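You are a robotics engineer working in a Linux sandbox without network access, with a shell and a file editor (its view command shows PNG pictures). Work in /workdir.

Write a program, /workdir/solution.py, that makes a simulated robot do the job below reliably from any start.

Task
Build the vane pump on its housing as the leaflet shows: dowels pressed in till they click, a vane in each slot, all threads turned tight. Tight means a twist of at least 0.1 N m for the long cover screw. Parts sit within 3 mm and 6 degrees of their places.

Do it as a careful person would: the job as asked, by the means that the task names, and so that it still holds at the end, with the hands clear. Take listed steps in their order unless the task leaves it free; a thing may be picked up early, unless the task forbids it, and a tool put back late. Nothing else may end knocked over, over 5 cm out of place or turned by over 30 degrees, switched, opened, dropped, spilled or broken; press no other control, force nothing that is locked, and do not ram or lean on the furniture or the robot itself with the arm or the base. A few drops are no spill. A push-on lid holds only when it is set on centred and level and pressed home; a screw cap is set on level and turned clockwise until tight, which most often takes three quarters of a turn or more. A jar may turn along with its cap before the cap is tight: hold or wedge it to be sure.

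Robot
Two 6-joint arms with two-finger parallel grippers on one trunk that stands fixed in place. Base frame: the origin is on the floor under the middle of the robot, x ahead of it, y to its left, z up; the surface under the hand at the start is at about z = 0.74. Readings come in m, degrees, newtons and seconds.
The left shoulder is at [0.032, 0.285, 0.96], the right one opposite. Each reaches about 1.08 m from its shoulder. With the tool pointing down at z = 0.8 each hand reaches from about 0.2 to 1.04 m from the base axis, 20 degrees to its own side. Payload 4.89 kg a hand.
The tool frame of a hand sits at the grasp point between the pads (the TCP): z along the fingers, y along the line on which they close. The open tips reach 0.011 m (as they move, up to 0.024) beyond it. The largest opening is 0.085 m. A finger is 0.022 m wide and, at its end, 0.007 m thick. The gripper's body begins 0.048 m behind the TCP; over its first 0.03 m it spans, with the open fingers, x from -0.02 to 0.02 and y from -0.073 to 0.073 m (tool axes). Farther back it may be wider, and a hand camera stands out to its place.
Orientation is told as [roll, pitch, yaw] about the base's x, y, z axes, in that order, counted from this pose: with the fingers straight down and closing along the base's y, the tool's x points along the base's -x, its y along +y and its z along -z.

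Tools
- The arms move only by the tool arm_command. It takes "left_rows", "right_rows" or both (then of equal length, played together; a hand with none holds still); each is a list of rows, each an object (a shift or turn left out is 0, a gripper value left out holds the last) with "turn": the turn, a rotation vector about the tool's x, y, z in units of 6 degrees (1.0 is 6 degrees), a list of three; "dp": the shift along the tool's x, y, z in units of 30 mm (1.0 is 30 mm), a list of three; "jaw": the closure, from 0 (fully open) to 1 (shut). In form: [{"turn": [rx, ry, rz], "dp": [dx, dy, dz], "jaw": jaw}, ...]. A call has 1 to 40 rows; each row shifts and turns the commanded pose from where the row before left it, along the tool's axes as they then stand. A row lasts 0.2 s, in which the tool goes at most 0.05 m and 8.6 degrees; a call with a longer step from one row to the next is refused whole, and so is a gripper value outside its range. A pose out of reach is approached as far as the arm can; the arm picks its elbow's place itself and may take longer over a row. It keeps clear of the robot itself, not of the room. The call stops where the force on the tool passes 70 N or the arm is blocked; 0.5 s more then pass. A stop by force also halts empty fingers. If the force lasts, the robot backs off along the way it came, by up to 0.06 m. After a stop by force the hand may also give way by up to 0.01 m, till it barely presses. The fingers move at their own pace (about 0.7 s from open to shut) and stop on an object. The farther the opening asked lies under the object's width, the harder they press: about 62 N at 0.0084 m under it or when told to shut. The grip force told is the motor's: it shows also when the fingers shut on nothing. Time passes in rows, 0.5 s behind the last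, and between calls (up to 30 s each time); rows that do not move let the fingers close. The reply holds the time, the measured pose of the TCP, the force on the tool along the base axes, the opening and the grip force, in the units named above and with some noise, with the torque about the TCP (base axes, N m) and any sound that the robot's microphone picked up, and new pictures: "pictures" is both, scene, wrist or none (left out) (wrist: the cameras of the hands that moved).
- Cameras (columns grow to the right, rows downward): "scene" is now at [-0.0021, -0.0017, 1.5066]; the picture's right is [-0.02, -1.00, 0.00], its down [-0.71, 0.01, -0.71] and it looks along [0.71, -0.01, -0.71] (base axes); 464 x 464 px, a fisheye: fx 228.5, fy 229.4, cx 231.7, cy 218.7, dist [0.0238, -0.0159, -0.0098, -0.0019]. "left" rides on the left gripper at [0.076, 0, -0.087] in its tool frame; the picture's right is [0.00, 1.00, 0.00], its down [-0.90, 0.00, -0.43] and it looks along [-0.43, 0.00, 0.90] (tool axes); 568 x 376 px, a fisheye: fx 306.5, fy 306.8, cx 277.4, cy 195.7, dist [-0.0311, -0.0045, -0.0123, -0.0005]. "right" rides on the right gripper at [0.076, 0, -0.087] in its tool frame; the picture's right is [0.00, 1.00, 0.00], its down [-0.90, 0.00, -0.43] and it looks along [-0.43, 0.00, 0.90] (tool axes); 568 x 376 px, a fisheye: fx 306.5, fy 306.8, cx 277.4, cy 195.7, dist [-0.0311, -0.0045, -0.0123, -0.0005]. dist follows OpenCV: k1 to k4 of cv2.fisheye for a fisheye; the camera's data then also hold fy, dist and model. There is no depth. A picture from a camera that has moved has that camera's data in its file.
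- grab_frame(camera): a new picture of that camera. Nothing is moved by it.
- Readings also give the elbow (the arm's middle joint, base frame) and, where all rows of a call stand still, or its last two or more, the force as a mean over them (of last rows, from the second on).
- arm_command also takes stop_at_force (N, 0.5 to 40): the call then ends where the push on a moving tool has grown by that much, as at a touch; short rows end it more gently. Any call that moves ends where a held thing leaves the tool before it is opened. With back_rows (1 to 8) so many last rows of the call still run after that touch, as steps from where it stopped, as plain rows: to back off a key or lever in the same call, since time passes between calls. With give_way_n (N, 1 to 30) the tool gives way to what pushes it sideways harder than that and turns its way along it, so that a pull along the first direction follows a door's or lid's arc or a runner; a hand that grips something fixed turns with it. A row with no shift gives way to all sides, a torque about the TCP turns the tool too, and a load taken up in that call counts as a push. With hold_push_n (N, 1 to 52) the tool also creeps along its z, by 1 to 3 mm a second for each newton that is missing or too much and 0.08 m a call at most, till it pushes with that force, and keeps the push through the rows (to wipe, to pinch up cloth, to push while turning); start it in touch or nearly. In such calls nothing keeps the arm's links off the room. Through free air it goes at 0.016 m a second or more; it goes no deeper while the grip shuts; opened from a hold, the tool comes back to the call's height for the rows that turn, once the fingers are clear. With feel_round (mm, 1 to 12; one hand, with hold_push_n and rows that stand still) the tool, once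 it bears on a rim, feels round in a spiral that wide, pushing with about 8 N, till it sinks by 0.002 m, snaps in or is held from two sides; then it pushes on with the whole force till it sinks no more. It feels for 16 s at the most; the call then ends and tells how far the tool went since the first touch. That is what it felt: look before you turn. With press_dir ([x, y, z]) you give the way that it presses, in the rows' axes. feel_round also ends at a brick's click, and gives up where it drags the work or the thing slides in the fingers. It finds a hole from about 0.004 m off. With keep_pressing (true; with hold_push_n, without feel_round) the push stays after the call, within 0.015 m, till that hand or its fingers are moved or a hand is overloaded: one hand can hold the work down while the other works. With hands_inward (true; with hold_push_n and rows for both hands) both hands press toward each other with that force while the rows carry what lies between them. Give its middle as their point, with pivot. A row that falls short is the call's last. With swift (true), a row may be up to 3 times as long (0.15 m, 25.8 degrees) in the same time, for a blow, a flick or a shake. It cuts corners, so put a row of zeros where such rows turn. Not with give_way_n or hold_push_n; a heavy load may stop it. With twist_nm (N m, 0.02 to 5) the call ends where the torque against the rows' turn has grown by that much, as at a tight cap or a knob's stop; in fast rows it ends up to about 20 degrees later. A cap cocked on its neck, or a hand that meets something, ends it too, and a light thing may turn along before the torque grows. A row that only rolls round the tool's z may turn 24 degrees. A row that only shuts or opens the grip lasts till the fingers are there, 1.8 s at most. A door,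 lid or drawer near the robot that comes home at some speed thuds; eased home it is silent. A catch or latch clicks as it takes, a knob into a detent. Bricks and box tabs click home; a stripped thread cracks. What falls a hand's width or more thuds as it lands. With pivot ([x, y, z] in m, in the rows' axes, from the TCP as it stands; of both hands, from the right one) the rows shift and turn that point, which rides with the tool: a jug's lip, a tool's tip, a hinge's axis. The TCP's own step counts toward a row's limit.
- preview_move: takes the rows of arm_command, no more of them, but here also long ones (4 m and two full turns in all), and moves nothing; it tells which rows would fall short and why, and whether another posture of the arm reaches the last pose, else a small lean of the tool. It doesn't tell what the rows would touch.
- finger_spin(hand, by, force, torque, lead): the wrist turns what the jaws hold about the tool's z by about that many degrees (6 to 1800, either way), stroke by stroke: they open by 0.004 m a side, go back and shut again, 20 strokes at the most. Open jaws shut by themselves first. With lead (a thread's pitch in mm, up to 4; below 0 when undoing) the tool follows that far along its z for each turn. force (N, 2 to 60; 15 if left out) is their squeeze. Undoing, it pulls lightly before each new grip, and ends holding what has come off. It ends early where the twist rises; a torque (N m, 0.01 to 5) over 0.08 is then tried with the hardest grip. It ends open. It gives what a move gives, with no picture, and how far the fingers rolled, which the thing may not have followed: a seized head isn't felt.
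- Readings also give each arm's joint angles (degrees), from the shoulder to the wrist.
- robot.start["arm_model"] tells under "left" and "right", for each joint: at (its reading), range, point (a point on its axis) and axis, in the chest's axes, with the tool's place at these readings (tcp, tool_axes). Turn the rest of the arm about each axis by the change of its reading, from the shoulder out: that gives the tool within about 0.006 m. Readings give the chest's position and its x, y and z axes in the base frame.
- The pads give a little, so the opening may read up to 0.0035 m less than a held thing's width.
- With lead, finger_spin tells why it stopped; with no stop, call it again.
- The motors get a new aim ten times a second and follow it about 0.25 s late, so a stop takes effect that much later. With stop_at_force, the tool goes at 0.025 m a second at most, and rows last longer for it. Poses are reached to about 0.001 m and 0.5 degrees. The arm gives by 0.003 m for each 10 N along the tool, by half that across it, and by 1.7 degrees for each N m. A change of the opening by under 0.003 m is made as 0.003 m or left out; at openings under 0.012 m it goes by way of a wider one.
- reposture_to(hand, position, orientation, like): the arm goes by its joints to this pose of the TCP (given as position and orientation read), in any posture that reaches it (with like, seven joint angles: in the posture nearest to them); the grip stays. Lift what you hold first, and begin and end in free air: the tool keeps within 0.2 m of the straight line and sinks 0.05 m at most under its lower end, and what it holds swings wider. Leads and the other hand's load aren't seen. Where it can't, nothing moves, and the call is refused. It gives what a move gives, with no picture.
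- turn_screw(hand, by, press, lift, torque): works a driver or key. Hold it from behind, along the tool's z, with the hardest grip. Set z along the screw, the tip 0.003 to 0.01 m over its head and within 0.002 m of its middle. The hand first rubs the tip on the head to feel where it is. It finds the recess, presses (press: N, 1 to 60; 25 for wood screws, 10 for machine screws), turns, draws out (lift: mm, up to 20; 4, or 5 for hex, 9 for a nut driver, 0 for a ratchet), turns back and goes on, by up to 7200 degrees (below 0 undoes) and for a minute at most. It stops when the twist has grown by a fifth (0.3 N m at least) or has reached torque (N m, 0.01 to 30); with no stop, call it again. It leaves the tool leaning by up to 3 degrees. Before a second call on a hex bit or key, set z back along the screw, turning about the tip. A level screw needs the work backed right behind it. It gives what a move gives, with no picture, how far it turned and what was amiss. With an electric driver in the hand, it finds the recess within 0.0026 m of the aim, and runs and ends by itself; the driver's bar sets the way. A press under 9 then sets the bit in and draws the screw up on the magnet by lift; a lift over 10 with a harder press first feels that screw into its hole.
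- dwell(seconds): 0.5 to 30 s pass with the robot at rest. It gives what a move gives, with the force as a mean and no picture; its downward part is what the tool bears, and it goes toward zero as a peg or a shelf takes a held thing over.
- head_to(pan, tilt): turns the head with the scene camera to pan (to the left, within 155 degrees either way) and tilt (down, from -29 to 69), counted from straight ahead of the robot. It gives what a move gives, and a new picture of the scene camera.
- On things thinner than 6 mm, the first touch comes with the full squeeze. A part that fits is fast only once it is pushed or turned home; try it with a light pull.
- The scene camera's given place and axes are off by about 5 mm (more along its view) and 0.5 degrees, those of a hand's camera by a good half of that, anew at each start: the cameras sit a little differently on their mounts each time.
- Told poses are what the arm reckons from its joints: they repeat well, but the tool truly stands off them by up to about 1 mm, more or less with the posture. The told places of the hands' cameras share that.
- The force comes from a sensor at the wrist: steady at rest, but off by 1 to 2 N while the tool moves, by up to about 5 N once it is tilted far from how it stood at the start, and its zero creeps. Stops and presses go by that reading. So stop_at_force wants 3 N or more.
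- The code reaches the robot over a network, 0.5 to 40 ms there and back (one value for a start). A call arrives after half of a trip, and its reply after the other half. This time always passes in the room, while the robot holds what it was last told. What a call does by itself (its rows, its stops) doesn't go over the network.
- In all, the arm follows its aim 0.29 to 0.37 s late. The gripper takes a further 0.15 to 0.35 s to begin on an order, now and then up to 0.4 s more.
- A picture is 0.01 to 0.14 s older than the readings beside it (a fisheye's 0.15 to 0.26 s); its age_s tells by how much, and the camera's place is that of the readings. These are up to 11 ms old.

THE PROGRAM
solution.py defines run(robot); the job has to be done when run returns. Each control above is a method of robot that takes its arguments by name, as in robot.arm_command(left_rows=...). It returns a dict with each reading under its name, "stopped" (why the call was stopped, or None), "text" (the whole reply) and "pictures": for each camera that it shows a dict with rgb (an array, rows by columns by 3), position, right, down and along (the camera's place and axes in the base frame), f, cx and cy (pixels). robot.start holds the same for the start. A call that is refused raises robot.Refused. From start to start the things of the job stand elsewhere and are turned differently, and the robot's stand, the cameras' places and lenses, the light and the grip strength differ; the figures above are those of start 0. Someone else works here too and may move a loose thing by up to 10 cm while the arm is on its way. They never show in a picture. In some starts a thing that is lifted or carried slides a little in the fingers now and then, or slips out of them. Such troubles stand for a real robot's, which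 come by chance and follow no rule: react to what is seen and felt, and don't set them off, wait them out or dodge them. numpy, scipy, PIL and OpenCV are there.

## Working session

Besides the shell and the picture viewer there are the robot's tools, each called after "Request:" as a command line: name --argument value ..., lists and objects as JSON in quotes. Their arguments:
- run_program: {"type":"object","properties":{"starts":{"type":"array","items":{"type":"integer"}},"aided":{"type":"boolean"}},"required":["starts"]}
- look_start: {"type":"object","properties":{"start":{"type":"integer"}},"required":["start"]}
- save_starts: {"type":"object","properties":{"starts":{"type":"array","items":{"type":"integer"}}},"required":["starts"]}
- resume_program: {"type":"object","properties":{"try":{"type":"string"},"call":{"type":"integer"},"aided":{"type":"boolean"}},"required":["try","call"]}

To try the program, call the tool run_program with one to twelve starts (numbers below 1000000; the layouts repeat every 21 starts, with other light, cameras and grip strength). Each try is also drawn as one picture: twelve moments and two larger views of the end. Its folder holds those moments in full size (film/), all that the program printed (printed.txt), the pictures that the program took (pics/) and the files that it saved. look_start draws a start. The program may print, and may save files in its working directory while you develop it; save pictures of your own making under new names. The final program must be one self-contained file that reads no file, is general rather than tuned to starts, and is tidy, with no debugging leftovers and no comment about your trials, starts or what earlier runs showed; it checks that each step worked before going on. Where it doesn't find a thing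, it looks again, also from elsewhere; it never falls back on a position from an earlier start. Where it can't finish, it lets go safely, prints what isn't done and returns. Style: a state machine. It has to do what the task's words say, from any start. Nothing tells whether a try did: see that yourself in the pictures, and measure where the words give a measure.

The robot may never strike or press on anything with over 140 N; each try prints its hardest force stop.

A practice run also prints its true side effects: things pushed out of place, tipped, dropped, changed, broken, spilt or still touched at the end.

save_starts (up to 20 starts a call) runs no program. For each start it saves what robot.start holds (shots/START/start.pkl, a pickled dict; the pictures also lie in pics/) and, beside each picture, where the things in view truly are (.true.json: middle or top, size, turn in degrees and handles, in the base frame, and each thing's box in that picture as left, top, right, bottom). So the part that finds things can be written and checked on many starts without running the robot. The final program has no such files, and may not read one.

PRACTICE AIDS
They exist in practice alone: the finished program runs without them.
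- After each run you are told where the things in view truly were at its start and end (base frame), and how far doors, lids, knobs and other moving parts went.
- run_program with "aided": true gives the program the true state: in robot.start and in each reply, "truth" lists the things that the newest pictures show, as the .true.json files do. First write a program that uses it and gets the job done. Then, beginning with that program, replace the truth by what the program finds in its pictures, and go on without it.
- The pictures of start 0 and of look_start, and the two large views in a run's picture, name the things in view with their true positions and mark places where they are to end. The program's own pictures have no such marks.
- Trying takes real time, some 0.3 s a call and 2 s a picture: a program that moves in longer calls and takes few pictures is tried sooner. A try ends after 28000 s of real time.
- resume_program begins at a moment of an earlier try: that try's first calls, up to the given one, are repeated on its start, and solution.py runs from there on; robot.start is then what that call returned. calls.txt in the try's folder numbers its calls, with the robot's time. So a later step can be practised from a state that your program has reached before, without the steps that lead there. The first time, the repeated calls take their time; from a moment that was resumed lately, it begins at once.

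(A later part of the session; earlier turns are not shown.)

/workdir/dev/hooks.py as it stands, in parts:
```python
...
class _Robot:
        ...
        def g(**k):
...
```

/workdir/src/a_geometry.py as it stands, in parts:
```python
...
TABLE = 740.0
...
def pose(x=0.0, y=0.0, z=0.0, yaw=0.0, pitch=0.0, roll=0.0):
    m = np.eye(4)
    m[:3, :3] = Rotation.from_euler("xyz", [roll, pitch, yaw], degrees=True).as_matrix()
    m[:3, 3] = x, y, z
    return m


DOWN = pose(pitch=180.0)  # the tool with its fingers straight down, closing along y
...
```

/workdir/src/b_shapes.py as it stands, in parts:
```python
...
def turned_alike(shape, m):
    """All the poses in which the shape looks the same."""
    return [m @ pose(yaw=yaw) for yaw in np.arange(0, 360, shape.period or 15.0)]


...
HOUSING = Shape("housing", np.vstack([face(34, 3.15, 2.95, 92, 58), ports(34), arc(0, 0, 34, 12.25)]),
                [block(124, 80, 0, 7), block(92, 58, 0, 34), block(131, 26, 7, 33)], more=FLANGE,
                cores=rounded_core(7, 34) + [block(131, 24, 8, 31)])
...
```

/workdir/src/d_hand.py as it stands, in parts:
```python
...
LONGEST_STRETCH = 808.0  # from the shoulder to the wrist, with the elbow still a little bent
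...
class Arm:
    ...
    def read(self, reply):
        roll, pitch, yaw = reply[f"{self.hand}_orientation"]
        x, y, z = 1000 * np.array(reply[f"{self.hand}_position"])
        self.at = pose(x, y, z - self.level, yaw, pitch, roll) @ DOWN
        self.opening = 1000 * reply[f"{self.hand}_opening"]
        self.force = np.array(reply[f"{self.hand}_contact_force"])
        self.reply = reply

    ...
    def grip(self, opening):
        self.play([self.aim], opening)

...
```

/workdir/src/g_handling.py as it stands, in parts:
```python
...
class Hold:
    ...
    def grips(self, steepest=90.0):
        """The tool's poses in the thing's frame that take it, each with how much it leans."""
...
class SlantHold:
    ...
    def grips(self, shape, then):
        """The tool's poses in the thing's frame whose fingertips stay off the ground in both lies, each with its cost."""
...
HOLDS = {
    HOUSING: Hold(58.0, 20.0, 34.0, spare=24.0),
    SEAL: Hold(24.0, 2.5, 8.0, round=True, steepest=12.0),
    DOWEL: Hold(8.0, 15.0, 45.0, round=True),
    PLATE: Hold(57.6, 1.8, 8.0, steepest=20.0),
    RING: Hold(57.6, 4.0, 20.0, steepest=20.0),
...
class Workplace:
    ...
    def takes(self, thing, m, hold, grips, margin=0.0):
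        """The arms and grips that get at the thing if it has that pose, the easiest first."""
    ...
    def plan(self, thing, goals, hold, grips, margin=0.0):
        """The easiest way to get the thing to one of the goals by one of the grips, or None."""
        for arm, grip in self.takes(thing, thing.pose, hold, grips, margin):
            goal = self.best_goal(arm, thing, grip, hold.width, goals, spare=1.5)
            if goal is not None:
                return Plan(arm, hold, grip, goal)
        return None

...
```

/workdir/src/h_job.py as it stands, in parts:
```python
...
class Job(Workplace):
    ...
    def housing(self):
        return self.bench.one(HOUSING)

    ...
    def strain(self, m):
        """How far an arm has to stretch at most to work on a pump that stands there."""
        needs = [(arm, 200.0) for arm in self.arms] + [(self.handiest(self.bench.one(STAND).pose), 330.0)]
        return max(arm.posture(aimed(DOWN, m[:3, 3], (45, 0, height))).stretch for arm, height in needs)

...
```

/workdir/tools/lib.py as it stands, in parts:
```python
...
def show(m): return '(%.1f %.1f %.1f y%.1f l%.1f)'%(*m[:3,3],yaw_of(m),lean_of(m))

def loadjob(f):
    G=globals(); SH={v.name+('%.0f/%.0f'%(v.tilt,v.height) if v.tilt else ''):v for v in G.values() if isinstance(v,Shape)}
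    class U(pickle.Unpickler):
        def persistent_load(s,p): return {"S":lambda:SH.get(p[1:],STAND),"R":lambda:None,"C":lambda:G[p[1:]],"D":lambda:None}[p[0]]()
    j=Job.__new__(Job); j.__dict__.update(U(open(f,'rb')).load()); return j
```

```bash
cd /workdir && sed -n 60,237p src/c_vision.py
```

```text
            seen &= ~box.hides(eye, points)
        return seen

    def colours(self, uv):
        table = uv.astype(np.float32).reshape(len(uv), -1, 2)
        colours = cv2.remap(self.rgb, table, None, cv2.INTER_CUBIC, borderMode=cv2.BORDER_REPLICATE)
        return colours.reshape(*uv.shape[:-1], 3).clip(0)

    def plan(self, grid):
        """The picture laid onto a grid of points, and which of them it shows."""
        coarse = self.sees(grid[::3, ::3]).astype(np.uint8)
        seen = cv2.resize(cv2.erode(coarse, np.ones((3, 3))), grid.shape[1::-1], interpolation=cv2.INTER_NEAREST)
        return self.colours(self.pixels(grid)), seen > 0

    def trace(self, edges, reach):
        """Looks across each edge point for the strongest step of colour: its pixel, the normal, found or not."""
        uv = self.pixels(edges[:, :3])
        along = self.pixels(edges[:, :3] + 0.1 * edges[:, 3:]) - uv
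        along /= np.linalg.norm(along, axis=1, keepdims=True) + 1e-9
        normal = np.stack([-along[:, 1], along[:, 0]], 1)
        offsets = np.arange(-reach - 1, reach + 1.01, 0.25)
        across = uv[:, None] + offsets[:, None] * normal[:, None]
        profile = sum(self.colours(across + side * along[:, None]) for side in (-0.7, 0.0, 0.7)) / 3
        step = np.linalg.norm(profile[:, 6:] - profile[:, :-6], axis=2)
        offsets = offsets[3:-3]
        best = np.argmax(step[:, 1:-1] * (1 - 0.3 * (offsets[1:-1] / reach) ** 2), 1) + 1
        before, peak, after = (step[np.arange(len(best)), best + i] for i in (-1, 0, 1))
        found = (peak >= 0.98 * np.maximum(before, after)) & (peak > 18) & (best > 1) & (best < len(offsets) - 2)
        fine = np.clip(0.5 * (before - after) / np.minimum(before - 2 * peak + after, -1e-6), -1, 1)
        return uv + (offsets[best] + 0.25 * fine)[:, None] * normal, normal, found


@dataclass
class Match:
    pose: np.ndarray
    support: float  # the share of the edge points in view that the pictures confirm
    seen: float  # the share of the edge points that the best picture has in view


ON_TABLE = (30.0, 30.0, 0.3, 0.05, 0.05, 30.0)  # how far a fit may move a thing along and about its axes
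MOUNT_PLAY = np.array([3.0, 3.0, 4.0, 0.4, 0.4, 0.4])


def fit(views, shape, guess, play=ON_TABLE, reaches=(5, 3, 2, 1.5), boxes=(), pivot=np.eye(4), calibrate=False):
    """Moves the shape about `pivot` till its edges lie on the pictures'; with `calibrate`, the camera's mount too."""
    mount = views[0].mount
    spread = np.concatenate([play, MOUNT_PLAY] if calibrate else [play])
    unknown = np.concatenate([np.zeros(6), mount])[:len(spread)]
    start, back = guess @ pivot, inverse(pivot)

    def misses(x, traces):
        m = nudged(start, x[:6]) @ back
        return np.concatenate([
            ((view.pixels(carry(m, points), nudged(view.told, x[6:]) if calibrate else None) - uv) * normal).sum(1)
            for view, points, uv, normal in traces])

    def traced(reach):
        m = nudged(start, unknown[:6]) @ back
        cores = [core.at(m) for core in shape.cores] + list(boxes)
        traces, counts, shares = [], [], [0.0]
        for view in views:
            own = shape.seen_from(carry(inverse(m), view.frame[:3, 3]))
            edges = edges_at(m, own)
            seen = view.sees(edges[:, :3], cores)
            if seen.sum() >= 6:
                uv, normal, found = view.trace(edges[seen], reach)
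                traces.append((view, own[seen][found, :3], uv[found], normal[found]))
                counts.append(seen.sum())
                shares.append(seen.mean())
        return traces if sum(len(uv) for _, _, uv, _ in traces) >= 6 else None, sum(counts), max(shares)

    for reach in reaches:
        traces, _, seen = traced(reach)
        if not traces:
            return Match(guess, 0.0, seen)
        miss = misses(unknown, traces)
        slopes = np.stack([(misses(unknown + 0.01 * e, traces) - miss) / 0.01 for e in np.eye(len(spread))], 1)
        change = np.zeros(len(spread))
        for _ in range(6):
            weight = 1 / (1 + ((miss + slopes @ change) / (0.3 * reach)) ** 2) ** 2
            normal_matrix = slopes.T @ (slopes * weight[:, None]) + np.diag(spread ** -2.0)
            change = -np.linalg.solve(normal_matrix, slopes.T @ (weight * miss) + unknown / spread ** 2)
        unknown = unknown + change
        if calibrate:
            mount[:] = unknown[6:]
    traces, count, seen = traced(2.5)
    m = nudged(start, unknown[:6]) @ back
    if not shape.period:
        m = m @ pose(yaw=-step_between(guess, m)[5])
    return Match(m, (np.abs(misses(unknown, traces)) < 1.6).sum() / count if traces else 0.0, seen)


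def plan_grid(xs, ys, z, cell):
    x, y = np.meshgrid(np.arange(*xs, cell), np.arange(*ys, cell), indexing="ij")
    return np.stack([x, y, np.full_like(x, z)], -1)


def edge_field(views, grid):
    """Per grid point, the direction of the edge that the views agree on, as a complex number of twice its angle."""
    total, weights = 0.0, 1e-9
    for view in views:
        image, seen = view.plan(grid)
        gx, gy = (cv2.Scharr(image, cv2.CV_32F, *order) / 32 for order in ((0, 1), (1, 0)))
        doubled = (gx * gx - gy * gy).sum(-1) + 2j * (gx * gy).sum(-1)
        offset = view.frame[:3, 3] - grid
        weight = seen * (100 * offset[..., 2] / (offset ** 2).sum(-1)) ** 2
        total = total + weight * doubled / (np.abs(doubled) + 200)
        weights = weights + weight
    return (total / weights).astype(np.complex64)


def search(views, shape, xs, ys, base=TABLE, cell=1.5, count=4, possible=None):
    """The likeliest poses of a level shape whose middle lies in the given ranges, each with its score."""
    pad = shape.radius + 5
    level, planes = shape.edges[shape.edges[:, 5] == 0], []
    for z in np.unique(level[:, 2]):
        grid = plan_grid((xs[0] - pad, xs[1] + pad), (ys[0] - pad, ys[1] + pad), base + z, cell)
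        padded = [fft.next_fast_len(n) for n in grid.shape[:2]]
        blur = np.exp(-2 * (0.6 * np.pi) ** 2 * np.add.outer(*(fft.fftfreq(n) ** 2 for n in padded)), dtype=np.float32)
        planes.append((level[level[:, 2] == z], blur * fft.fft2(edge_field(views, grid), padded)))
    turns = max(int(np.radians(shape.period) * shape.radius / (2 * cell)), 1)
    best, best_yaw = np.full(padded, -1.0), np.zeros(padded)
    for yaw in np.arange(turns) * shape.period / turns:
        product = 0
        for edges, spectrum in planes:
            edges = edges_at(pose(yaw=yaw), edges)
            stencil = np.zeros(padded, np.complex64)
            np.add.at(stencil, tuple(np.round(edges[:, :2].T / cell).astype(int)), -(edges[:, 3] + 1j * edges[:, 4]) ** 2)
            product = product + spectrum * fft.fft2(stencil).conj()
        score = fft.ifft2(product).real / len(level)
        best_yaw[score > best] = yaw
        best = np.maximum(best, score)
    best = best[:grid.shape[0], :grid.shape[1]]
    best[(np.abs(grid[..., :2] - [np.mean(xs), np.mean(ys)]) > [np.ptp(xs) / 2, np.ptp(ys) / 2]).any(-1)] = -1
    if possible:
        best[~possible(grid * (1, 1, 0) + (0, 0, base))] = -1
    guesses = []
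    while len(guesses) < count and best.max() > 0.1:
        at = np.unravel_index(best.argmax(), best.shape)
        guesses.append((float(best[at]), pose(*grid[at][:2], base, best_yaw[at])))
        best[np.linalg.norm(grid - grid[at], axis=-1) < 0.6 * shape.radius] = -1
    return guesses


def around(m, within):
    return [m[i, 3] + np.array([-within, within]) for i in (0, 1)]


def search_near(views, shape, guess, within):
    """The likeliest pose that close to the guess, turned as little as its symmetry allows."""
    cell = max(min(size(view.frame[:3, 3] - guess[:3, 3]) for view in views) / 300, shape.radius / 50)
    found = search(views, shape, *around(guess, within), guess[2, 3], cell, 1)
    m = found[0][1] if found else guess
    period = 90.0 if shape is DRIVER else shape.period  # the driver is searched for by the cross on its top
    return pose(*m[:3, 3], yaw_of(guess) + (wrapped(yaw_of(m) - yaw_of(guess), period) if period else 0))


def find_mount(views, shape, guess, boxes):
    """Sets the camera's mount so that all views agree on where the standing shape is, and tells where that is."""
    mount, sights = views[0].mount, []
    for view in views:
        match = fit([view], shape, search_near([view], shape, guess, 14.0), play=(5, 5, 6, 1, 1, 3), boxes=boxes)
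        points = shape.edges[::6, :3]
        points = points[view.sees(carry(match.pose, points), boxes)]
        if match.support > 0.6:
            sights.append((view, points, view.pixels(carry(match.pose, points))))
    if len(sights) < 4:
        return Match(guess, 0.0, 0.0)

    def misses(x):
        m = nudged(guess, x[:6])
        return np.concatenate([x / np.concatenate([ON_TABLE, MOUNT_PLAY])] + [
            (view.pixels(carry(m, points), nudged(view.told, x[6:])) - uv).ravel() for view, points, uv in sights])

    x = least_squares(misses, np.concatenate([np.zeros(6), mount]), loss="soft_l1").x
    mount[:] = x[6:]
    return fit(views, shape, pose(*nudged(guess, x[:6])[:2, 3], guess[2, 3], yaw_of(guess) + x[5]),
               play=(5, 5, 0.1, 0.2, 0.2, 5), reaches=(3, 2, 1.5), boxes=boxes, calibrate=True)
```

```bash
cd /workdir && grep -n "block across" src/d_hand.py; head -c 300 solution.py; ls runs/049_start38 | head -40; grep -v "^ *[0-9]* #[-0-9]* *\(settle\|over\)" runs/049_start38/log.txt | head -60 | cut -c1-200
```

```text
32:    balls += [(-49, y, z, 7) for y in (-13, 0, 13) for z in (-86, -99, -112)]  # the block across from the camera
"""Builds the vane pump: finds the parts with the hand cameras, stacks them on the housing, tightens the screws.

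Lengths are in mm and angles in degrees, in the robot's base frame. A pose is a 4 x 4 matrix. A part's own frame
has its origin in the middle of its underside and its x along its long sicalls.txt
film
film.png
fits.pkl
log.txt
pics
printed.txt
snap_0000_survey.pkl
snap_0028_calibrate.pkl
snap_0028_take_stock.pkl
snap_0071_set_seal.pkl
snap_0093_press_seal.pkl
snap_0105_move_housing.pkl
snap_0121_set_dowel.pkl
snap_0145_press_dowel.pkl
snap_0157_set_dowel.pkl
snap_0166_find_stray.pkl
snap_0166_recover.pkl
snap_0180_stand_up.pkl
snap_0193_set_dowel.pkl
snap_0216_press_dowel.pkl
snap_0226_set_plate.pkl
snap_0248_set_ring.pkl
snap_0269_set_rotor.pkl
snap_0290_set_vane.pkl
snap_0310_set_vane.pkl
snap_0330_set_vane.pkl
snap_0348_set_vane.pkl
snap_0372_set_vane.pkl
snap_0393_set_vane.pkl
snap_0403_find_stray.pkl
snap_0403_recover.pkl
snap_0433_find_stray.pkl
snap_0433_recover.pkl
snap_0466_set_vane.pkl
snap_0475_find_stray.pkl
snap_0475_recover.pkl
snap_0487_stand_up.pkl
snap_0494_find_stray.pkl
snap_0494_recover.pkl
   0 #-1  == survey  t=0 cpu=0
  28 #-1  == take_stock  t=37 cpu=1
  28 #-1     housing: 0.60 of [0.6  0.24 0.2 ]
  28 #0      lip seal: 0.73 of [0.73 0.25 0.22]
  28 #1      port plate: 0.62 of [0.62 0.45 0.31]
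  28 #2      cam ring: 0.65 of [0.65 0.52 0.49]
  28 #3      rotor: 0.44 of [0.44 0.15 0.14]
  28 #4      cover: 0.61 of [0.61 0.58 0.32]
  28 #5      dowel rack: 0.64 of [0.64 0.39 0.34]
  28 #6      vane rack: 0.72 of [0.72 0.38 0.29]
  28 #7      screw rack: 0.60 of [0.6  0.38 0.34]
  28 #8      driver votes 9.4 at 854 -372 [0.23]
  28 #8      housing (735.9 -81.9 740.0 y81.0 l0.0)
  28 #8      lip seal (891.9 7.9 740.0 y0.0 l0.0)
  28 #8      port plate (915.8 141.8 740.0 y69.2 l0.0)
  28 #8      cam ring (704.0 280.7 740.0 y52.6 l0.0)
  28 #8      rotor (847.5 100.6 740.0 y8.7 l0.0)
  28 #8      cover (740.9 171.4 740.0 y6.7 l0.0)
  28 #8      dowel rack (867.6 369.4 740.0 y90.2 l0.0)
  28 #8      vane rack (860.5 -122.3 740.0 y89.7 l0.0)
  28 #8      screw rack (870.3 -252.1 740.0 y89.0 l0.0)
  28 #8      driver's stand (847.3 -372.7 740.0 y0.0 l0.0)
  28 #8   == calibrate  t=37 cpu=21
  31 #9      locate cam ring (703.3 280.9 747.5 y52.4 l0.1) moved [-0.23  0.65 -0.22] sup 1.00 seen 1.00
  45 #18     left on cam ring first [-0.36 -0.21  6.2   0.23  0.13  0.11] support 1.0 views 8
  48 #18     tips over [ 0.25  0.06 -0.13] [0.4 0.  1.1]
  49 #19     left mount [-0.37 -0.28  6.32  0.22  0.14  0.1 ] level -0.13 (705.1 281.3 740.0 y52.3 l0.0) support 1.00
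  49 #19        [-0.17  0.13] [-0.04 -0.19] [ 0.1 -0.1] [0.17 0.01] [0.12 0.27] [-0.12 -0.18] [-0.06  0.08] [-0.07 -0.04]
  53 #20     locate housing (737.3 -84.4 735.1 y80.6 l0.2) moved [-2.27 -1.78 -0.38] sup 0.87 seen 0.96
  67 #29     right on housing first [ 2.41 -1.08 -5.29 -0.66  0.17 -0.22] support 0.8922910662824207 views 8
  70 #29     tips over [-0.19  0.06  0.57] [-0.1  0.3  0.7]
  71 #30     right mount [ 2.42 -0.86 -5.81 -0.66  0.17 -0.22] level 0.57 (736.6 -81.2 740.0 y80.9 l0.1) support 0.89
  71 #30        [-0.11 -0.18] [ 0.06 -0.  ] [ 0.03 -0.2 ] [0.   0.27] [ 0.06 -0.02] [-0.16  0.17] [ 0.03 -0.1 ] [-0.11  0.14]
  71 #30     housing (736.5 -79.8 740.0 y80.8 l0.0)
  71 #30     lip seal (891.8 10.5 740.0 y0.0 l0.0)
  71 #30     port plate (917.6 142.3 740.0 y68.7 l0.0)
  71 #30     cam ring (705.4 281.6 740.0 y51.9 l0.0)
  71 #30     rotor (848.8 102.0 740.0 y7.5 l0.0)
  71 #30     cover (741.9 172.4 740.0 y6.2 l0.0)
  71 #30     dowel rack (869.8 370.3 740.0 y91.2 l0.0)
  71 #30     vane rack (861.0 -119.1 740.0 y91.2 l0.0)
  71 #30     screw rack (871.1 -248.5 740.0 y87.9 l0.0)
  71 #30     driver's stand (850.6 -369.4 740.0 y0.0 l0.0)
  71 #30  == set_seal  t=127 cpu=26
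  71 #30     plan left take (889.4 11.4 767.9 y-20.0 l6.0) put (734.3 -78.6 799.9 y-29.2 l6.0)
  74 #31     locate lip seal (891.6 9.3 740.0 y0.0 l0.0) moved [-0.22 -1.25  0.  ] sup 1.00 seen 1.00
  76 #32     locate lip seal (891.7 9.5 740.0 y0.0 l0.0) moved [0.13 0.17 0.  ] sup 0.98 seen 1.00
  78 #32     gripped lip seal opening 24.1 45.1 N off [ 0.12  0.   -0.7  -0.   -0.   -0.  ] F [0.5 0.2 1.3]
  81 #33     pump [-1.43 -0.14  0.19] sup 0.94 seen 0.89
  81 #40     in hand lip seal -0.4 1.00 of [1.   0.32 0.49 0.3  0.32 0.53 0.32]
  83 #47     in hand lip seal -0.5 1.00 of [0.96 0.64 0.62 0.32 0.23 0.36 0.45]
  89 #54     in hand lip seal -0.4 1.00 of [0.89 0.58 0.58 0.32 0.32 0.   0.  ]
  90 #54        [arm_command] None the left tool went since the first touch: [-0.0009, -0.0011, -0.0035]
  93 #54  == press_seal  t=184 cpu=27
  95 #55     pump [-0.88  0.02 -0.72] sup 0.93 seen 0.96
  98 #55     tips over [ 0.31 -0.07 -0.1 ] [ 0.2 -0.1  0.5]
 102 #55     tips over [-0.05 -0.08  4.3 ] [0.3 0.  0.7]
 104 #55     tips over [-0.74  0.33 -0.7 ] [ 1.2 -0.4  1.1]
 105 #55  == move_housing  t=205 cpu=27
 105 #55     spots [(50, '(700.0 -50.0 740.0 y90.0 l0.0)'), (40, '(690.0 -50.0 740.0 y90.0 l0.0)')] []
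```

```bash
cd /workdir && ls runs/056_start15/*.pkl | tail -12; tail -60 runs/056_start15/log.txt | cut -c1-220; ls -d runs/*start15
```

```text
runs/056_start15/snap_0514_set_cover.pkl
runs/056_start15/snap_0555_set_screw.pkl
runs/056_start15/snap_0572_set_screw.pkl
runs/056_start15/snap_0590_tighten.pkl
runs/056_start15/snap_0621_tighten.pkl
runs/056_start15/snap_0645_recover.pkl
runs/056_start15/snap_0705_recover.pkl
runs/056_start15/snap_0773_recover.pkl
runs/056_start15/snap_0837_recover.pkl
runs/056_start15/snap_0898_recover.pkl
runs/056_start15/snap_0964_recover.pkl
runs/056_start15/snap_1034_done.pkl
1009 #513    settle 4 miss 0.38 [ 0.38  0.35  0.1   0.1   0.   -0.08]
1010 #513    over [ 0.95 -1.08 64.1  -0.1   0.    0.08] F [ 0.2 -0.1 -1.4] open 42.0
1011 #520    in hand driver 1.7 1.00 of [0.27 0.47 0.34 0.32 0.32 0.27 0.42]
1011 #520    over [ 0.95 -1.08 64.1  -0.1   0.    0.08] F [ 0.2 -0.1 -1.4] open 42.0
1013 #520    over [ 0.95 -1.18 64.1  -0.1   0.    0.08] F [ 0.1 -0.3 -2.5] open 42.0
1020 #520    settle 5 miss 0.12 [-0.46 -0.06  0.2   0.    0.1  -0.08]
1021 #520    over [-0.21  1.37 64.1  -0.    0.1   0.08] F [ 0.4  0.2 -1.6] open 42.0
1022 #527    in hand driver 1.7 1.00 of [0.25 0.46 0.33 0.32 0.31 0.31 0.22]
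1022 #527    over [-0.21  1.37 64.1  -0.    0.1   0.08] F [ 0.4  0.2 -1.6] open 42.0
1024 #527    over [-1.00e-02  1.27e+00  6.41e+01 -0.00e+00  1.00e-01  8.00e-02] F [0.1 0.1 0.3] open 42.0
1028 #527    settle 2 miss 0.29 [-0.14 -0.2   0.1  -0.    0.1   0.42]
1029 #527    over [-1.   -1.63 64.1   0.    0.1  -0.42] F [ 0.3 -0.1 -1.9] open 42.0
1030 #534    in hand driver 1.7 1.00 of [0.31 0.49 0.35 0.35 0.35 0.31 0.39]
1030 #534    over [-1.   -1.63 64.1   0.    0.1  -0.42] F [ 0.3 -0.1 -1.9] open 42.0
1032 #534    over [-1.1  -1.53 64.1   0.    0.1  -0.42] F [ 0.  -0.3  0.3] open 42.0
1034 #534 !! recover: the driver does not go in
1034 #534 == done  t=2386 cpu=12
1036 #541    in hand driver 1.7 1.00 of [0.26 0.48 0.33 0.37 0.34 0.36 0.48]
1036 #542    locate driver's stand (849.5 -469.7 740.0 y-0.0 l0.0) moved [-0.7   0.03  0.16] sup 0.80 seen 0.44
1040 #542    settle 3 miss 0.17 [ 0.16 -0.06 -0.3  -0.    0.    0.09]
1041 #542    over [ 7.90e-01 -6.00e-02  6.42e+01 -0.00e+00 -1.00e-01 -9.00e-02] F [ 0.2  0.1 -1.3] open 42.0
1042 #549    in hand driver 1.7 1.00 of [0.25 0.45 0.31 0.33 0.29 0.28 0.4 ]
1042 #549    over [ 7.90e-01 -6.00e-02  6.42e+01 -0.00e+00 -1.00e-01 -9.00e-02] F [ 0.2  0.1 -1.3] open 42.0
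1044 #549    over [ 3.40e-01 -6.00e-02  6.42e+01  0.00e+00  0.00e+00 -9.00e-02] F [ 0.2 -0.3  0.5] open 42.0
1050 #549    settle 4 miss 0.38 [ 0.58  0.3   0.1  -0.   -0.1   0.09]
1051 #549    over [-0.41  0.74 64.1  -0.   -0.1  -0.09] F [ 0.1  0.3 -1.1] open 42.0
1052 #556    in hand driver 1.7 1.00 of [0.21 0.44 0.25 0.29 0.28 0.25 0.37]
1052 #556    over [-0.41  0.74 64.1  -0.   -0.1  -0.09] F [ 0.1  0.3 -1.1] open 42.0
1054 #556    over [-0.76  0.75 64.1   0.2   0.   -0.09] F [0.  0.6 0.5] open 42.0
1058 #556    settle 2 miss 0.24 [ 0.34 -0.24  0.5  -0.   -0.1   0.09]
1059 #556    over [ 0.29 -1.06 64.2  -0.   -0.1  -0.09] F [ 0.2 -0.2 -1.6] open 42.0
1060 #563    in hand driver 1.8 1.00 of [0.23 0.44 0.3  0.33 0.33 0.31 0.43]
1060 #563    over [ 0.29 -1.06 64.2  -0.   -0.1  -0.09] F [ 0.2 -0.2 -1.6] open 42.0
1062 #563    over [ 0.29 -0.96 64.2  -0.   -0.1  -0.09] F [ 0.2  0.2 -0.1] open 42.0
1064 #563    settle 0 miss 0.25 [ 0.54  1.95 -0.1   0.5  -0.2  -0.41]
1065 #563    over [ 0.96  0.78 64.41 -0.5  -0.2   0.41] F [ 0.4  0.  -1.2] open 42.0
1066 #570    in hand driver 1.8 1.00 of [0.25 0.47 0.31 0.35 0.33 0.3  0.35]
1066 #570    over [ 0.96  0.78 64.41 -0.5  -0.2   0.41] F [ 0.4  0.  -1.2] open 42.0
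1068 #570    over [ 0.96  0.78 64.41 -0.5  -0.2   0.41] F [0.6 0.  0.7] open 42.0
1072 #570    settle 2 miss 0.13 [ 0.48 -0.03  0.4  -0.   -0.1   0.09]
1073 #570    over [-1.11 -0.36 64.3  -0.   -0.1  -0.09] F [ 0.6  0.2 -1.6] open 42.0
1074 #577    in hand driver 1.8 1.00 of [0.19 0.44 0.28 0.33 0.25 0.23 0.37]
1074 #577    over [-1.11 -0.36 64.3  -0.   -0.1  -0.09] F [ 0.6  0.2 -1.6] open 42.0
1076 #577    over [-1.870e+00 -3.100e-01  6.421e+01 -1.000e-01  4.000e-01  1.000e-02] F [0.  0.2 0.2] open 42.0
1080 #577    settle 2 miss 0.28 [ 0.38 -0.28  0.1   0.   -0.1  -0.01]
1081 #577    over [ 9.90e-01 -5.60e-01  6.42e+01  0.00e+00 -1.00e-01  1.00e-02] F [ 0.9  0.  -1.9] open 42.0
1082 #584    in hand driver 1.7 1.00 of [0.23 0.45 0.27 0.29 0.3  0.24 0.29]
1082 #584    over [ 9.90e-01 -5.60e-01  6.42e+01  0.00e+00 -1.00e-01  1.00e-02] F [ 0.9  0.  -1.9] open 42.0
1084 #584    over [ 9.90e-01 -1.10e-01  6.42e+01  1.00e-01 -1.00e-01  1.00e-02] F [ 0.7  0.2 -0.1] open 42.0
1089 #584    settle 3 miss 0.10 [ 0.34 -0.1   0.3   0.   -0.1  -0.01]
1090 #584    over [-3.10e-01  1.64e+00  6.42e+01  0.00e+00 -1.00e-01  1.00e-02] F [ 0.6  0.1 -1.6] open 42.0
1091 #591    in hand driver 1.8 1.00 of [0.28 0.51 0.33 0.36 0.35 0.28 0.31]
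1091 #591    over [-3.10e-01  1.64e+00  6.42e+01  0.00e+00 -1.00e-01  1.00e-02] F [ 0.6  0.1 -1.6] open 42.0
1093 #591    over [-1.00e-02  9.90e-01  6.41e+01  1.00e-01 -1.00e-01  1.00e-02] F [ 0.5  0.1 -1.9] open 42.0
1096 #591    settle 1 miss 0.30 [ 0.17 -0.23 -0.1   0.   -0.1  -0.01]
1097 #591    over [-7.10e-01 -1.76e+00  6.42e+01  0.00e+00 -1.00e-01  1.00e-02] F [ 0.3 -0.3 -1.8] open 42.0
1098 #598    in hand driver 1.8 1.00 of [0.25 0.48 0.35 0.37 0.34 0.32 0.41]
1098 #598    over [-7.10e-01 -1.76e+00  6.42e+01  0.00e+00 -1.00e-01  1.00e-02] F [ 0.3 -0.3 -1.8] open 42.0
1100 #598    over [-7.10e-01 -1.76e+00  6.42e+01  0.00e+00 -1.00e-01  1.00e-02] F [ 0.2 -0.3  0.2] open 42.0
1106 #598       [arm_command] None heard: thud, thud, thud
runs/033_start15
runs/055_start15
runs/056_start15
runs/057_start15
runs/058_start15
```

```bash
cd /workdir && awk '$1>=590 && $1<=665' runs/056_start15/log.txt | cut -c1-230; echo; for r in 057 058; do echo == $r; awk '$1>=590 && $1<=680' runs/${r}_start15/log.txt | cut -c1-200 | head -50; done; grep -h "locate driver " runs/0[3-6]*/log.txt | awk '{print}' | sed 's/.*moved//' | head -0
```

```text
 590 #55  == tighten  t=1039 cpu=5
 590 #55     plan right take (849.7 -469.3 948.6 y0.0 l0.0) put (668.8 -13.0 1030.6 y29.5 l0.0)
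 592 #56     locate driver (854.5 -466.3 746.0 y-14.8 l0.0) moved [  4.86   2.99 -14.84] sup 0.74 seen 0.71
 594 #57     locate driver (854.7 -466.9 746.0 y-13.5 l0.0) moved [ 0.32 -0.56  1.32] sup 0.65 seen 0.71
 595 #57     settle 0 miss 0.38 [ 0.07  0.23  0.11 -0.2   0.3   0.18]
 597 #57     gripped driver opening 43.2 54.5 N off [-0.22  0.    0.41 -0.    0.3   0.  ] F [ 0.  -1.2  0.6]
 600 #58     pump [ 0.57  0.08 -0.07] sup 0.85 seen 0.84
 600 #65     in hand driver -0.1 1.00 of [0.45 0.4  0.27 0.25 0.3  0.29 0.21]
 602 #72     in hand driver 1.7 1.00 of [0.3  0.35 0.26 0.23 0.25 0.25 0.18]
 606 #72     settle 3 miss 1.13 [ 0.67 -0.37  0.3   0.2  -0.1  -0.04]
 607 #72        [turn_screw] the bit has found no recess turned: 0.0
 608 #79     in hand driver 0.1 1.00 of [0.68 0.55 0.52 0.45 0.54 0.47 0.42]
 608 #79     over [-4.41 -2.54  0.06  0.9  -1.1   0.05] F [ 0.3  0.5 -2.4] open 42.0
 610 #79     settle 0 miss 0.38 [-0.72 -0.61 -0.2  -0.2   0.1  -0.04]
 611 #79        [turn_screw] the bit has found no recess turned: 0.0
 612 #86     in hand driver 0.2 1.00 of [0.57 0.51 0.39 0.31 0.45 0.42 0.39]
 612 #86     over [-4.16  0.73  0.16  0.9  -1.2   0.05] F [ 0.2  0.5 -2.6] open 42.0
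 614 #86     settle 0 miss 0.52 [ 0.04 -1.04 -0.1  -0.2   0.1  -0.04]
 615 #86        [turn_screw] the bit has found no recess turned: 0.0
 616 #93     in hand driver 2.2 1.00 of [0.6  0.65 0.51 0.51 0.55 0.5  0.49]
 616 #93     over [-3.07 -3.71 -0.04  0.2  -1.5   0.05] F [ 0.5  0.2 -2.9] open 42.0
 618 #93     settle 0 miss 0.35 [-0.05 -0.52  0.1  -0.1   0.1  -0.04]
 619 #93        [turn_screw] the twist has grown heard: click | turned: 0.0
 620 #100    in hand driver 1.8 1.00 of [0.58 0.59 0.45 0.56 0.59 0.51 0.48]
 620 #100    over [ 6.9   0.47 -2.16  0.02 -2.2   1.24] F [ 0.4 -0.2 -4.7] open 42.0
 621 #100 == tighten  t=1363 cpu=6
 623 #101    pump [-0.04  0.04 -0.16] sup 0.87 seen 0.83
 623 #108    in hand driver 0.0 1.00 of [0.66 0.6  0.48 0.47 0.5  0.51 0.48]
 625 #115    in hand driver 0.0 1.00 of [0.67 0.58 0.45 0.52 0.45 0.51 0.5 ]
 626 #115    settle 0 miss 0.70 [-1.04 -0.86  0.29 -0.2   0.1   0.1 ]
 627 #115       [turn_screw] the bit has found no recess turned: 0.0
 628 #122    in hand driver -0.1 1.00 of [0.63 0.58 0.49 0.52 0.55 0.5  0.49]
 628 #122    over [-2.14 -1.59 -0.03  0.5  -1.5  -0.09] F [ 0.3  0.4 -2.9] open 42.0
 630 #122    settle 0 miss 0.30 [-0.65 -0.06 -0.4  -0.    0.1   0.1 ]
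 631 #122       [turn_screw] the bit has found no recess turned: 0.0
 632 #129    in hand driver -0.0 1.00 of [0.63 0.56 0.47 0.43 0.49 0.46 0.42]
 632 #129    over [-2.1   0.68  0.03 -0.   -2.1  -0.1 ] F [ 0.5  0.  -3.2] open 42.0
 634 #129    settle 0 miss 0.55 [ 0.28  0.54  0.   -0.   -0.1   0.1 ]
 635 #129       [turn_screw] the bit has found no recess turned: 0.0
 636 #136    in hand driver -0.0 1.00 of [0.61 0.57 0.48 0.45 0.48 0.45 0.45]
 636 #136    over [-1.56 -3.99 -0.07 -0.2  -2.1  -0.1 ] F [ 0.5 -0.1 -3.1] open 42.0
 638 #136    settle 0 miss 0.26 [ 0.35  0.96 -0.2   0.2  -0.1   0.1 ]
 639 #136       [turn_screw] the bit has found no recess turned: 0.0
 640 #143    in hand driver -0.1 1.00 of [0.58 0.57 0.4  0.47 0.55 0.49 0.46]
 640 #143    over [ 0.38  0.3  -0.08  0.3  -2.    0.01] F [ 0.3 -0.1 -2.6] open 42.0
 642 #143    settle 0 miss 0.61 [-0.68  1.22  0.2   0.2   0.1  -0.  ]
 643 #143       [turn_screw] the bit has found no recess turned: 0.0
 644 #150    in hand driver -0.0 1.00 of [0.62 0.52 0.44 0.48 0.54 0.49 0.49]
 644 #150    over [-4.64 -0.9  -0.18 -0.2  -2.   -0.  ] F [ 0.9 -0.2 -2.5] open 42.0
 645 #150 !! tighten: the screw does not get tight
 645 #150 == recover  t=1768 cpu=7
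 647 #157    in hand driver 1.6 1.00 of [0.54 0.58 0.37 0.35 0.36 0.45 0.45]
 647 #158    locate driver's stand (849.8 -470.0 740.0 y0.1 l0.0) moved [ 0.08 -0.7   0.14] sup 0.87 seen 0.43
 648 #158    settle 0 miss 0.28 [ 0.09 -0.09  0.5  -0.1   0.    0.14]
 649 #158    over [ 3.10e-01  6.00e-02  6.42e+01  1.00e-01  0.00e+00 -1.40e-01] F [ 0.3  0.2 -1.6] open 42.0
 650 #165    in hand driver 1.6 1.00 of [0.51 0.52 0.32 0.31 0.3  0.41 0.34]
 650 #165    over [ 3.10e-01  6.00e-02  6.42e+01  1.00e-01  0.00e+00 -1.40e-01] F [ 0.3  0.2 -1.6] open 42.0
 652 #165    over [ 6.10e-01 -4.00e-02  6.42e+01  1.00e-01  0.00e+00 -1.40e-01] F [0.3 0.1 0.3] open 42.0
 656 #165    settle 2 miss 0.13 [ 0.01 -0.23  0.5  -0.1   0.    0.14]
 657 #165    over [-0.19  0.92 64.    0.2   0.   -0.14] F [ 0.6 -0.1 -1.4] open 42.0
 658 #172    in hand driver -0.0 1.00 of [0.53 0.52 0.34 0.35 0.29 0.4  0.37]
 658 #172    over [-0.19  0.92 64.    0.2   0.   -0.14] F [ 0.6 -0.1 -1.4] open 42.0
 660 #172    over [-0.54  0.67 64.    0.1   0.1  -0.14] F [ 0.7 -0.3 -2.2] open 42.0
 665 #172    settle 3 miss 0.25 [ 0.17 -0.17 -0.3  -0.1   0.    0.14]

== 057
 590 #-1  == tighten  t=0 cpu=0
 590 #-1     plan right take (849.7 -469.3 948.6 y0.0 l0.0) put (668.8 -13.0 1030.6 y29.5 l0.0)
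 592 #0      locate driver (854.4 -466.3 746.0 y-14.8 l0.0) moved [  4.72   3.02 -14.77] sup 0.78 seen 0.71
 594 #1      locate driver (854.6 -467.0 746.0 y-13.5 l0.0) moved [ 0.35 -0.65  1.25] sup 0.69 seen 0.71
 595 #1      settle 0 miss 0.41 [-0.53  0.03 -0.09 -0.2   0.3   0.28]
 597 #1      gripped driver opening 42.8 55.0 N off [-1.04  0.    0.01 -0.    0.3   0.  ] F [ 0.9 -1.2  0.7]
 600 #2      pump [ 0.31  0.06 -0.15] sup 0.86 seen 0.83
 600 #9      in hand driver -0.2 1.00 of [0.39 0.36 0.3  0.33 0.27 0.26 0.22]
 600 #14     ?? LEAN [-7.1 -0.3  0.2 -0.2  1.8  0.6] 0.60 over 0.51
 602 #21     in hand driver 1.9 1.00 of [0.31 0.33 0.25 0.29 0.25 0.2  0.21]
 602 #26     ?? LEAN [-13.4  -0.3  -0.2  -0.2   3.6   0.2] 0.74 over 0.45
 603 #26     settle 0 miss 0.77 [ 0.31 -0.18  0.1   0.   -0.3  -0.22]
 604 #26        [turn_screw] the twist has grown heard: click | turned: 0.0
 605 #33     in hand driver 0.1 1.00 of [0.55 0.47 0.4  0.45 0.38 0.36 0.41]
 605 #38     ?? LEAN [-6.7 -0.6 -0.  -0.2  1.7  0.2] 0.85 over 0.67
 605 #38     over [-2.88  1.48 -2.33  0.46 -0.04  1.68] F [ 0.4  0.2 -4.8] open 42.0
 606 #38  == tighten  t=1088 cpu=1
 608 #39     pump [0.28 0.27 0.  ] sup 0.86 seen 0.76
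 608 #46     in hand driver 0.0 1.00 of [0.81 0.69 0.51 0.53 0.52 0.46 0.33]
 610 #53     in hand driver 0.1 1.00 of [0.82 0.67 0.55 0.56 0.54 0.5  0.37]
 611 #53     settle 0 miss 0.26 [ 0.07  0.56 -0.26  0.13  0.05 -0.26]
 612 #53        [turn_screw] the twist has grown heard: click | turned: 0.0
 613 #60     in hand driver -0.1 1.00 of [0.85 0.75 0.59 0.62 0.58 0.51 0.47]
 613 #60     over [-2.64 -0.23 -2.42  0.27 -1.45  1.07] F [ 0.5  0.7 -4.9] open 42.0
 614 #60  == finish  t=1125 cpu=2
 616 #67     in hand driver -0.0 1.00 of [0.93 0.85 0.63 0.65 0.65 0.6  0.52]
 616 #68     locate driver's stand (849.8 -469.9 740.0 y0.0 l0.0) moved [ 0.11 -0.55  0.04] sup 0.82 seen 0.44
 618 #68     settle 1 miss 0.16 [ 0.27  0.25 -0.76  0.03 -0.05 -0.21]
 619 #68     over [-1.130e+00  5.100e-01  5.367e+01 -4.000e-02  3.500e-01  2.100e-01] F [-0.6  0.3 -2.3] open 42.0
 620 #75     in hand driver -0.1 0.98 of [0.82 0.72 0.55 0.56 0.52 0.47 0.34]
 620 #75     over [-1.130e+00  5.100e-01  5.367e+01 -4.000e-02  3.500e-01  2.100e-01] F [-0.6  0.3 -2.3] open 42.0
 622 #75     over [-1.020e+00  4.100e-01  4.216e+01 -4.000e-02  1.500e-01  2.100e-01] F [-0.2  0.2 -2.5] open 42.0
 623 #75     settle 0 miss 0.26 [-0.09  0.11  0.24  0.03 -0.05 -0.21]
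 625 #75     over [-1.19  0.36  0.29 -0.14  0.65  0.21] F [-2.2 -0.2  1.4] open 42.0
 625 #75     over [-1.19  0.36  0.29 -0.14  0.65  0.21] F [-2.2 -0.2  1.4] open 42.0
 628 #75  == done  t=1159 cpu=2
== 058
```

```bash
cd /workdir && cat > tools/t61.py <<'E'
exec(open('/workdir/tools/lib.py').read())
j=loadjob('/workdir/runs/049_start38/snap_0105_move_housing.pkl')
for f in ('snap_0071_set_seal','snap_0105_move_housing'):
    j=loadjob('/workdir/runs/049_start38/%s.pkl'%f)
    print(show(j.housing.pose), j.strain(j.housing.pose), LONGEST_STRETCH-8)
    h=HOLDS[HOUSING]
    print([(a.hand,show(j.housing.pose@g@DOWN)) for a,g in itertools.islice(j.takes(j.housing,j.housing.pose,h,h.grips()),4)])
    candidates = [pose(x, y, TABLE, yaw) for x, y, yaw in itertools.product(range(660, 830, 10), range(-200, 201, 10), (0, 30, -30, 60, -60, 90))]
    candidates = [m for m in candidates if j.strain(m) < LONGEST_STRETCH - 14]
    spots = sorted(j.bench.spots(HOUSING, candidates, [j.housing]), key=lambda spot: j.strain(spot[1]) - 2 * min(spot[0], 45))
    for _,s in spots[:6]:
        p=j.plan(j.housing, turned_alike(HOUSING, s), h, h.grips())
        print(show(s), p and (p.arm.hand, show(j.housing.pose@p.grip@DOWN)))
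E
OMP_NUM_THREADS=1 python tools/t61.py 2>&1 | tail -20 | cut -c1-300; sed -n 60,135p runs/061_start59/calls.txt | awk '{printf "%s:%s:%s ", $1,$2,substr($4,1,1)}'
```

```text
(736.5 -79.8 740.0 y80.8 l0.0) 798.9349885572585 800.0
[('right', '(736.5 -79.8 779.8 y80.8 l0.0)'), ('left', '(736.5 -79.8 779.8 y-99.2 l0.0)'), ('left', '(736.5 -79.8 779.8 y80.8 l0.0)'), ('right', '(736.5 -79.8 779.8 y-99.2 l0.0)')]
(700.0 -50.0 740.0 y90.0 l0.0) ('right', '(736.5 -79.8 779.8 y80.8 l0.0)')
(690.0 -50.0 740.0 y90.0 l0.0) ('right', '(736.5 -79.8 779.8 y80.8 l0.0)')
(700.0 -40.0 740.0 y90.0 l0.0) ('right', '(736.5 -79.8 779.8 y80.8 l0.0)')
(700.0 -60.0 740.0 y90.0 l0.0) ('right', '(736.5 -79.8 779.8 y80.8 l0.0)')
(690.0 -40.0 740.0 y90.0 l0.0) ('right', '(736.5 -79.8 779.8 y80.8 l0.0)')
(690.0 -60.0 740.0 y90.0 l0.0) ('right', '(736.5 -79.8 779.8 y80.8 l0.0)')
(736.3 -82.1 740.0 y80.2 l0.0) 800.0112900665965 800.0
[('right', '(736.3 -82.1 779.8 y80.2 l0.0)'), ('left', '(736.3 -82.1 779.8 y-99.8 l0.0)'), ('left', '(736.3 -82.1 779.8 y80.2 l0.0)'), ('right', '(736.3 -82.1 779.8 y-99.8 l0.0)')]
(700.0 -50.0 740.0 y90.0 l0.0) ('right', '(736.3 -82.1 779.8 y80.2 l0.0)')
(690.0 -50.0 740.0 y90.0 l0.0) ('right', '(736.3 -82.1 779.8 y80.2 l0.0)')
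(700.0 -40.0 740.0 y90.0 l0.0) ('right', '(736.3 -82.1 779.8 y80.2 l0.0)')
(700.0 -60.0 740.0 y90.0 l0.0) ('right', '(738.0 -72.0 782.6 y80.2 l34.0)')
(690.0 -40.0 740.0 y90.0 l0.0) ('right', '(736.3 -82.1 779.8 y80.2 l0.0)')
(690.0 -60.0 740.0 y90.0 l0.0) ('right', '(738.0 -72.0 782.6 y80.2 l34.0)')
60:107.2:a 61:107.2:g 62:109.9:a 63:109.9:g 64:115.2:a 65:115.2:g 66:117.8:a 67:117.9:g 68:120.9:a 69:121.0:g 70:123.8:a 71:125.6:a 72:128.2:a 73:129.6:a 74:138.5:a 75:142.8:a 76:142.8:g 77:144.4:a 78:144.5:g 79:146.3:a 80:148.2:a 81:150.0:a 82:151.2:a 83:152.4:a 84:154.5:a 85:156.8:a 86:156.8:g 87:158.5:a 88:158.5:g 89:160.4:a 90:162.0:a 91:162.0:g 92:179.3:a 93:181.5:a 94:182.8:a 95:184.8:a 96:186.4:a 97:186.4:g 98:188.1:a 99:189.9:a 100:192.8:a 101:194.3:a 102:195.7:a 103:197.5:a 104:199.9:a 105:202.1:a 106:204.3:a 107:206.0:a 108:209.5:a 109:209.6:g 110:211.0:a 111:211.1:g 112:212.9:a 113:214.7:a 114:217.0:a 115:218.4:a 116:220.4:a 117:223.9:a 118:224.0:g 119:225.7:a 120:225.7:g 121:227.5:a 122:229.4:a 123:231.6:a 124:233.8:a 125:236.1:a 126:238.3:a 127:239.5:a 128:241.5:a 129:245.1:a 130:245.1:g 131:246.6:a 132:246.6:g 133:248.5:a 134:250.7:a 135:252.1:a 
```

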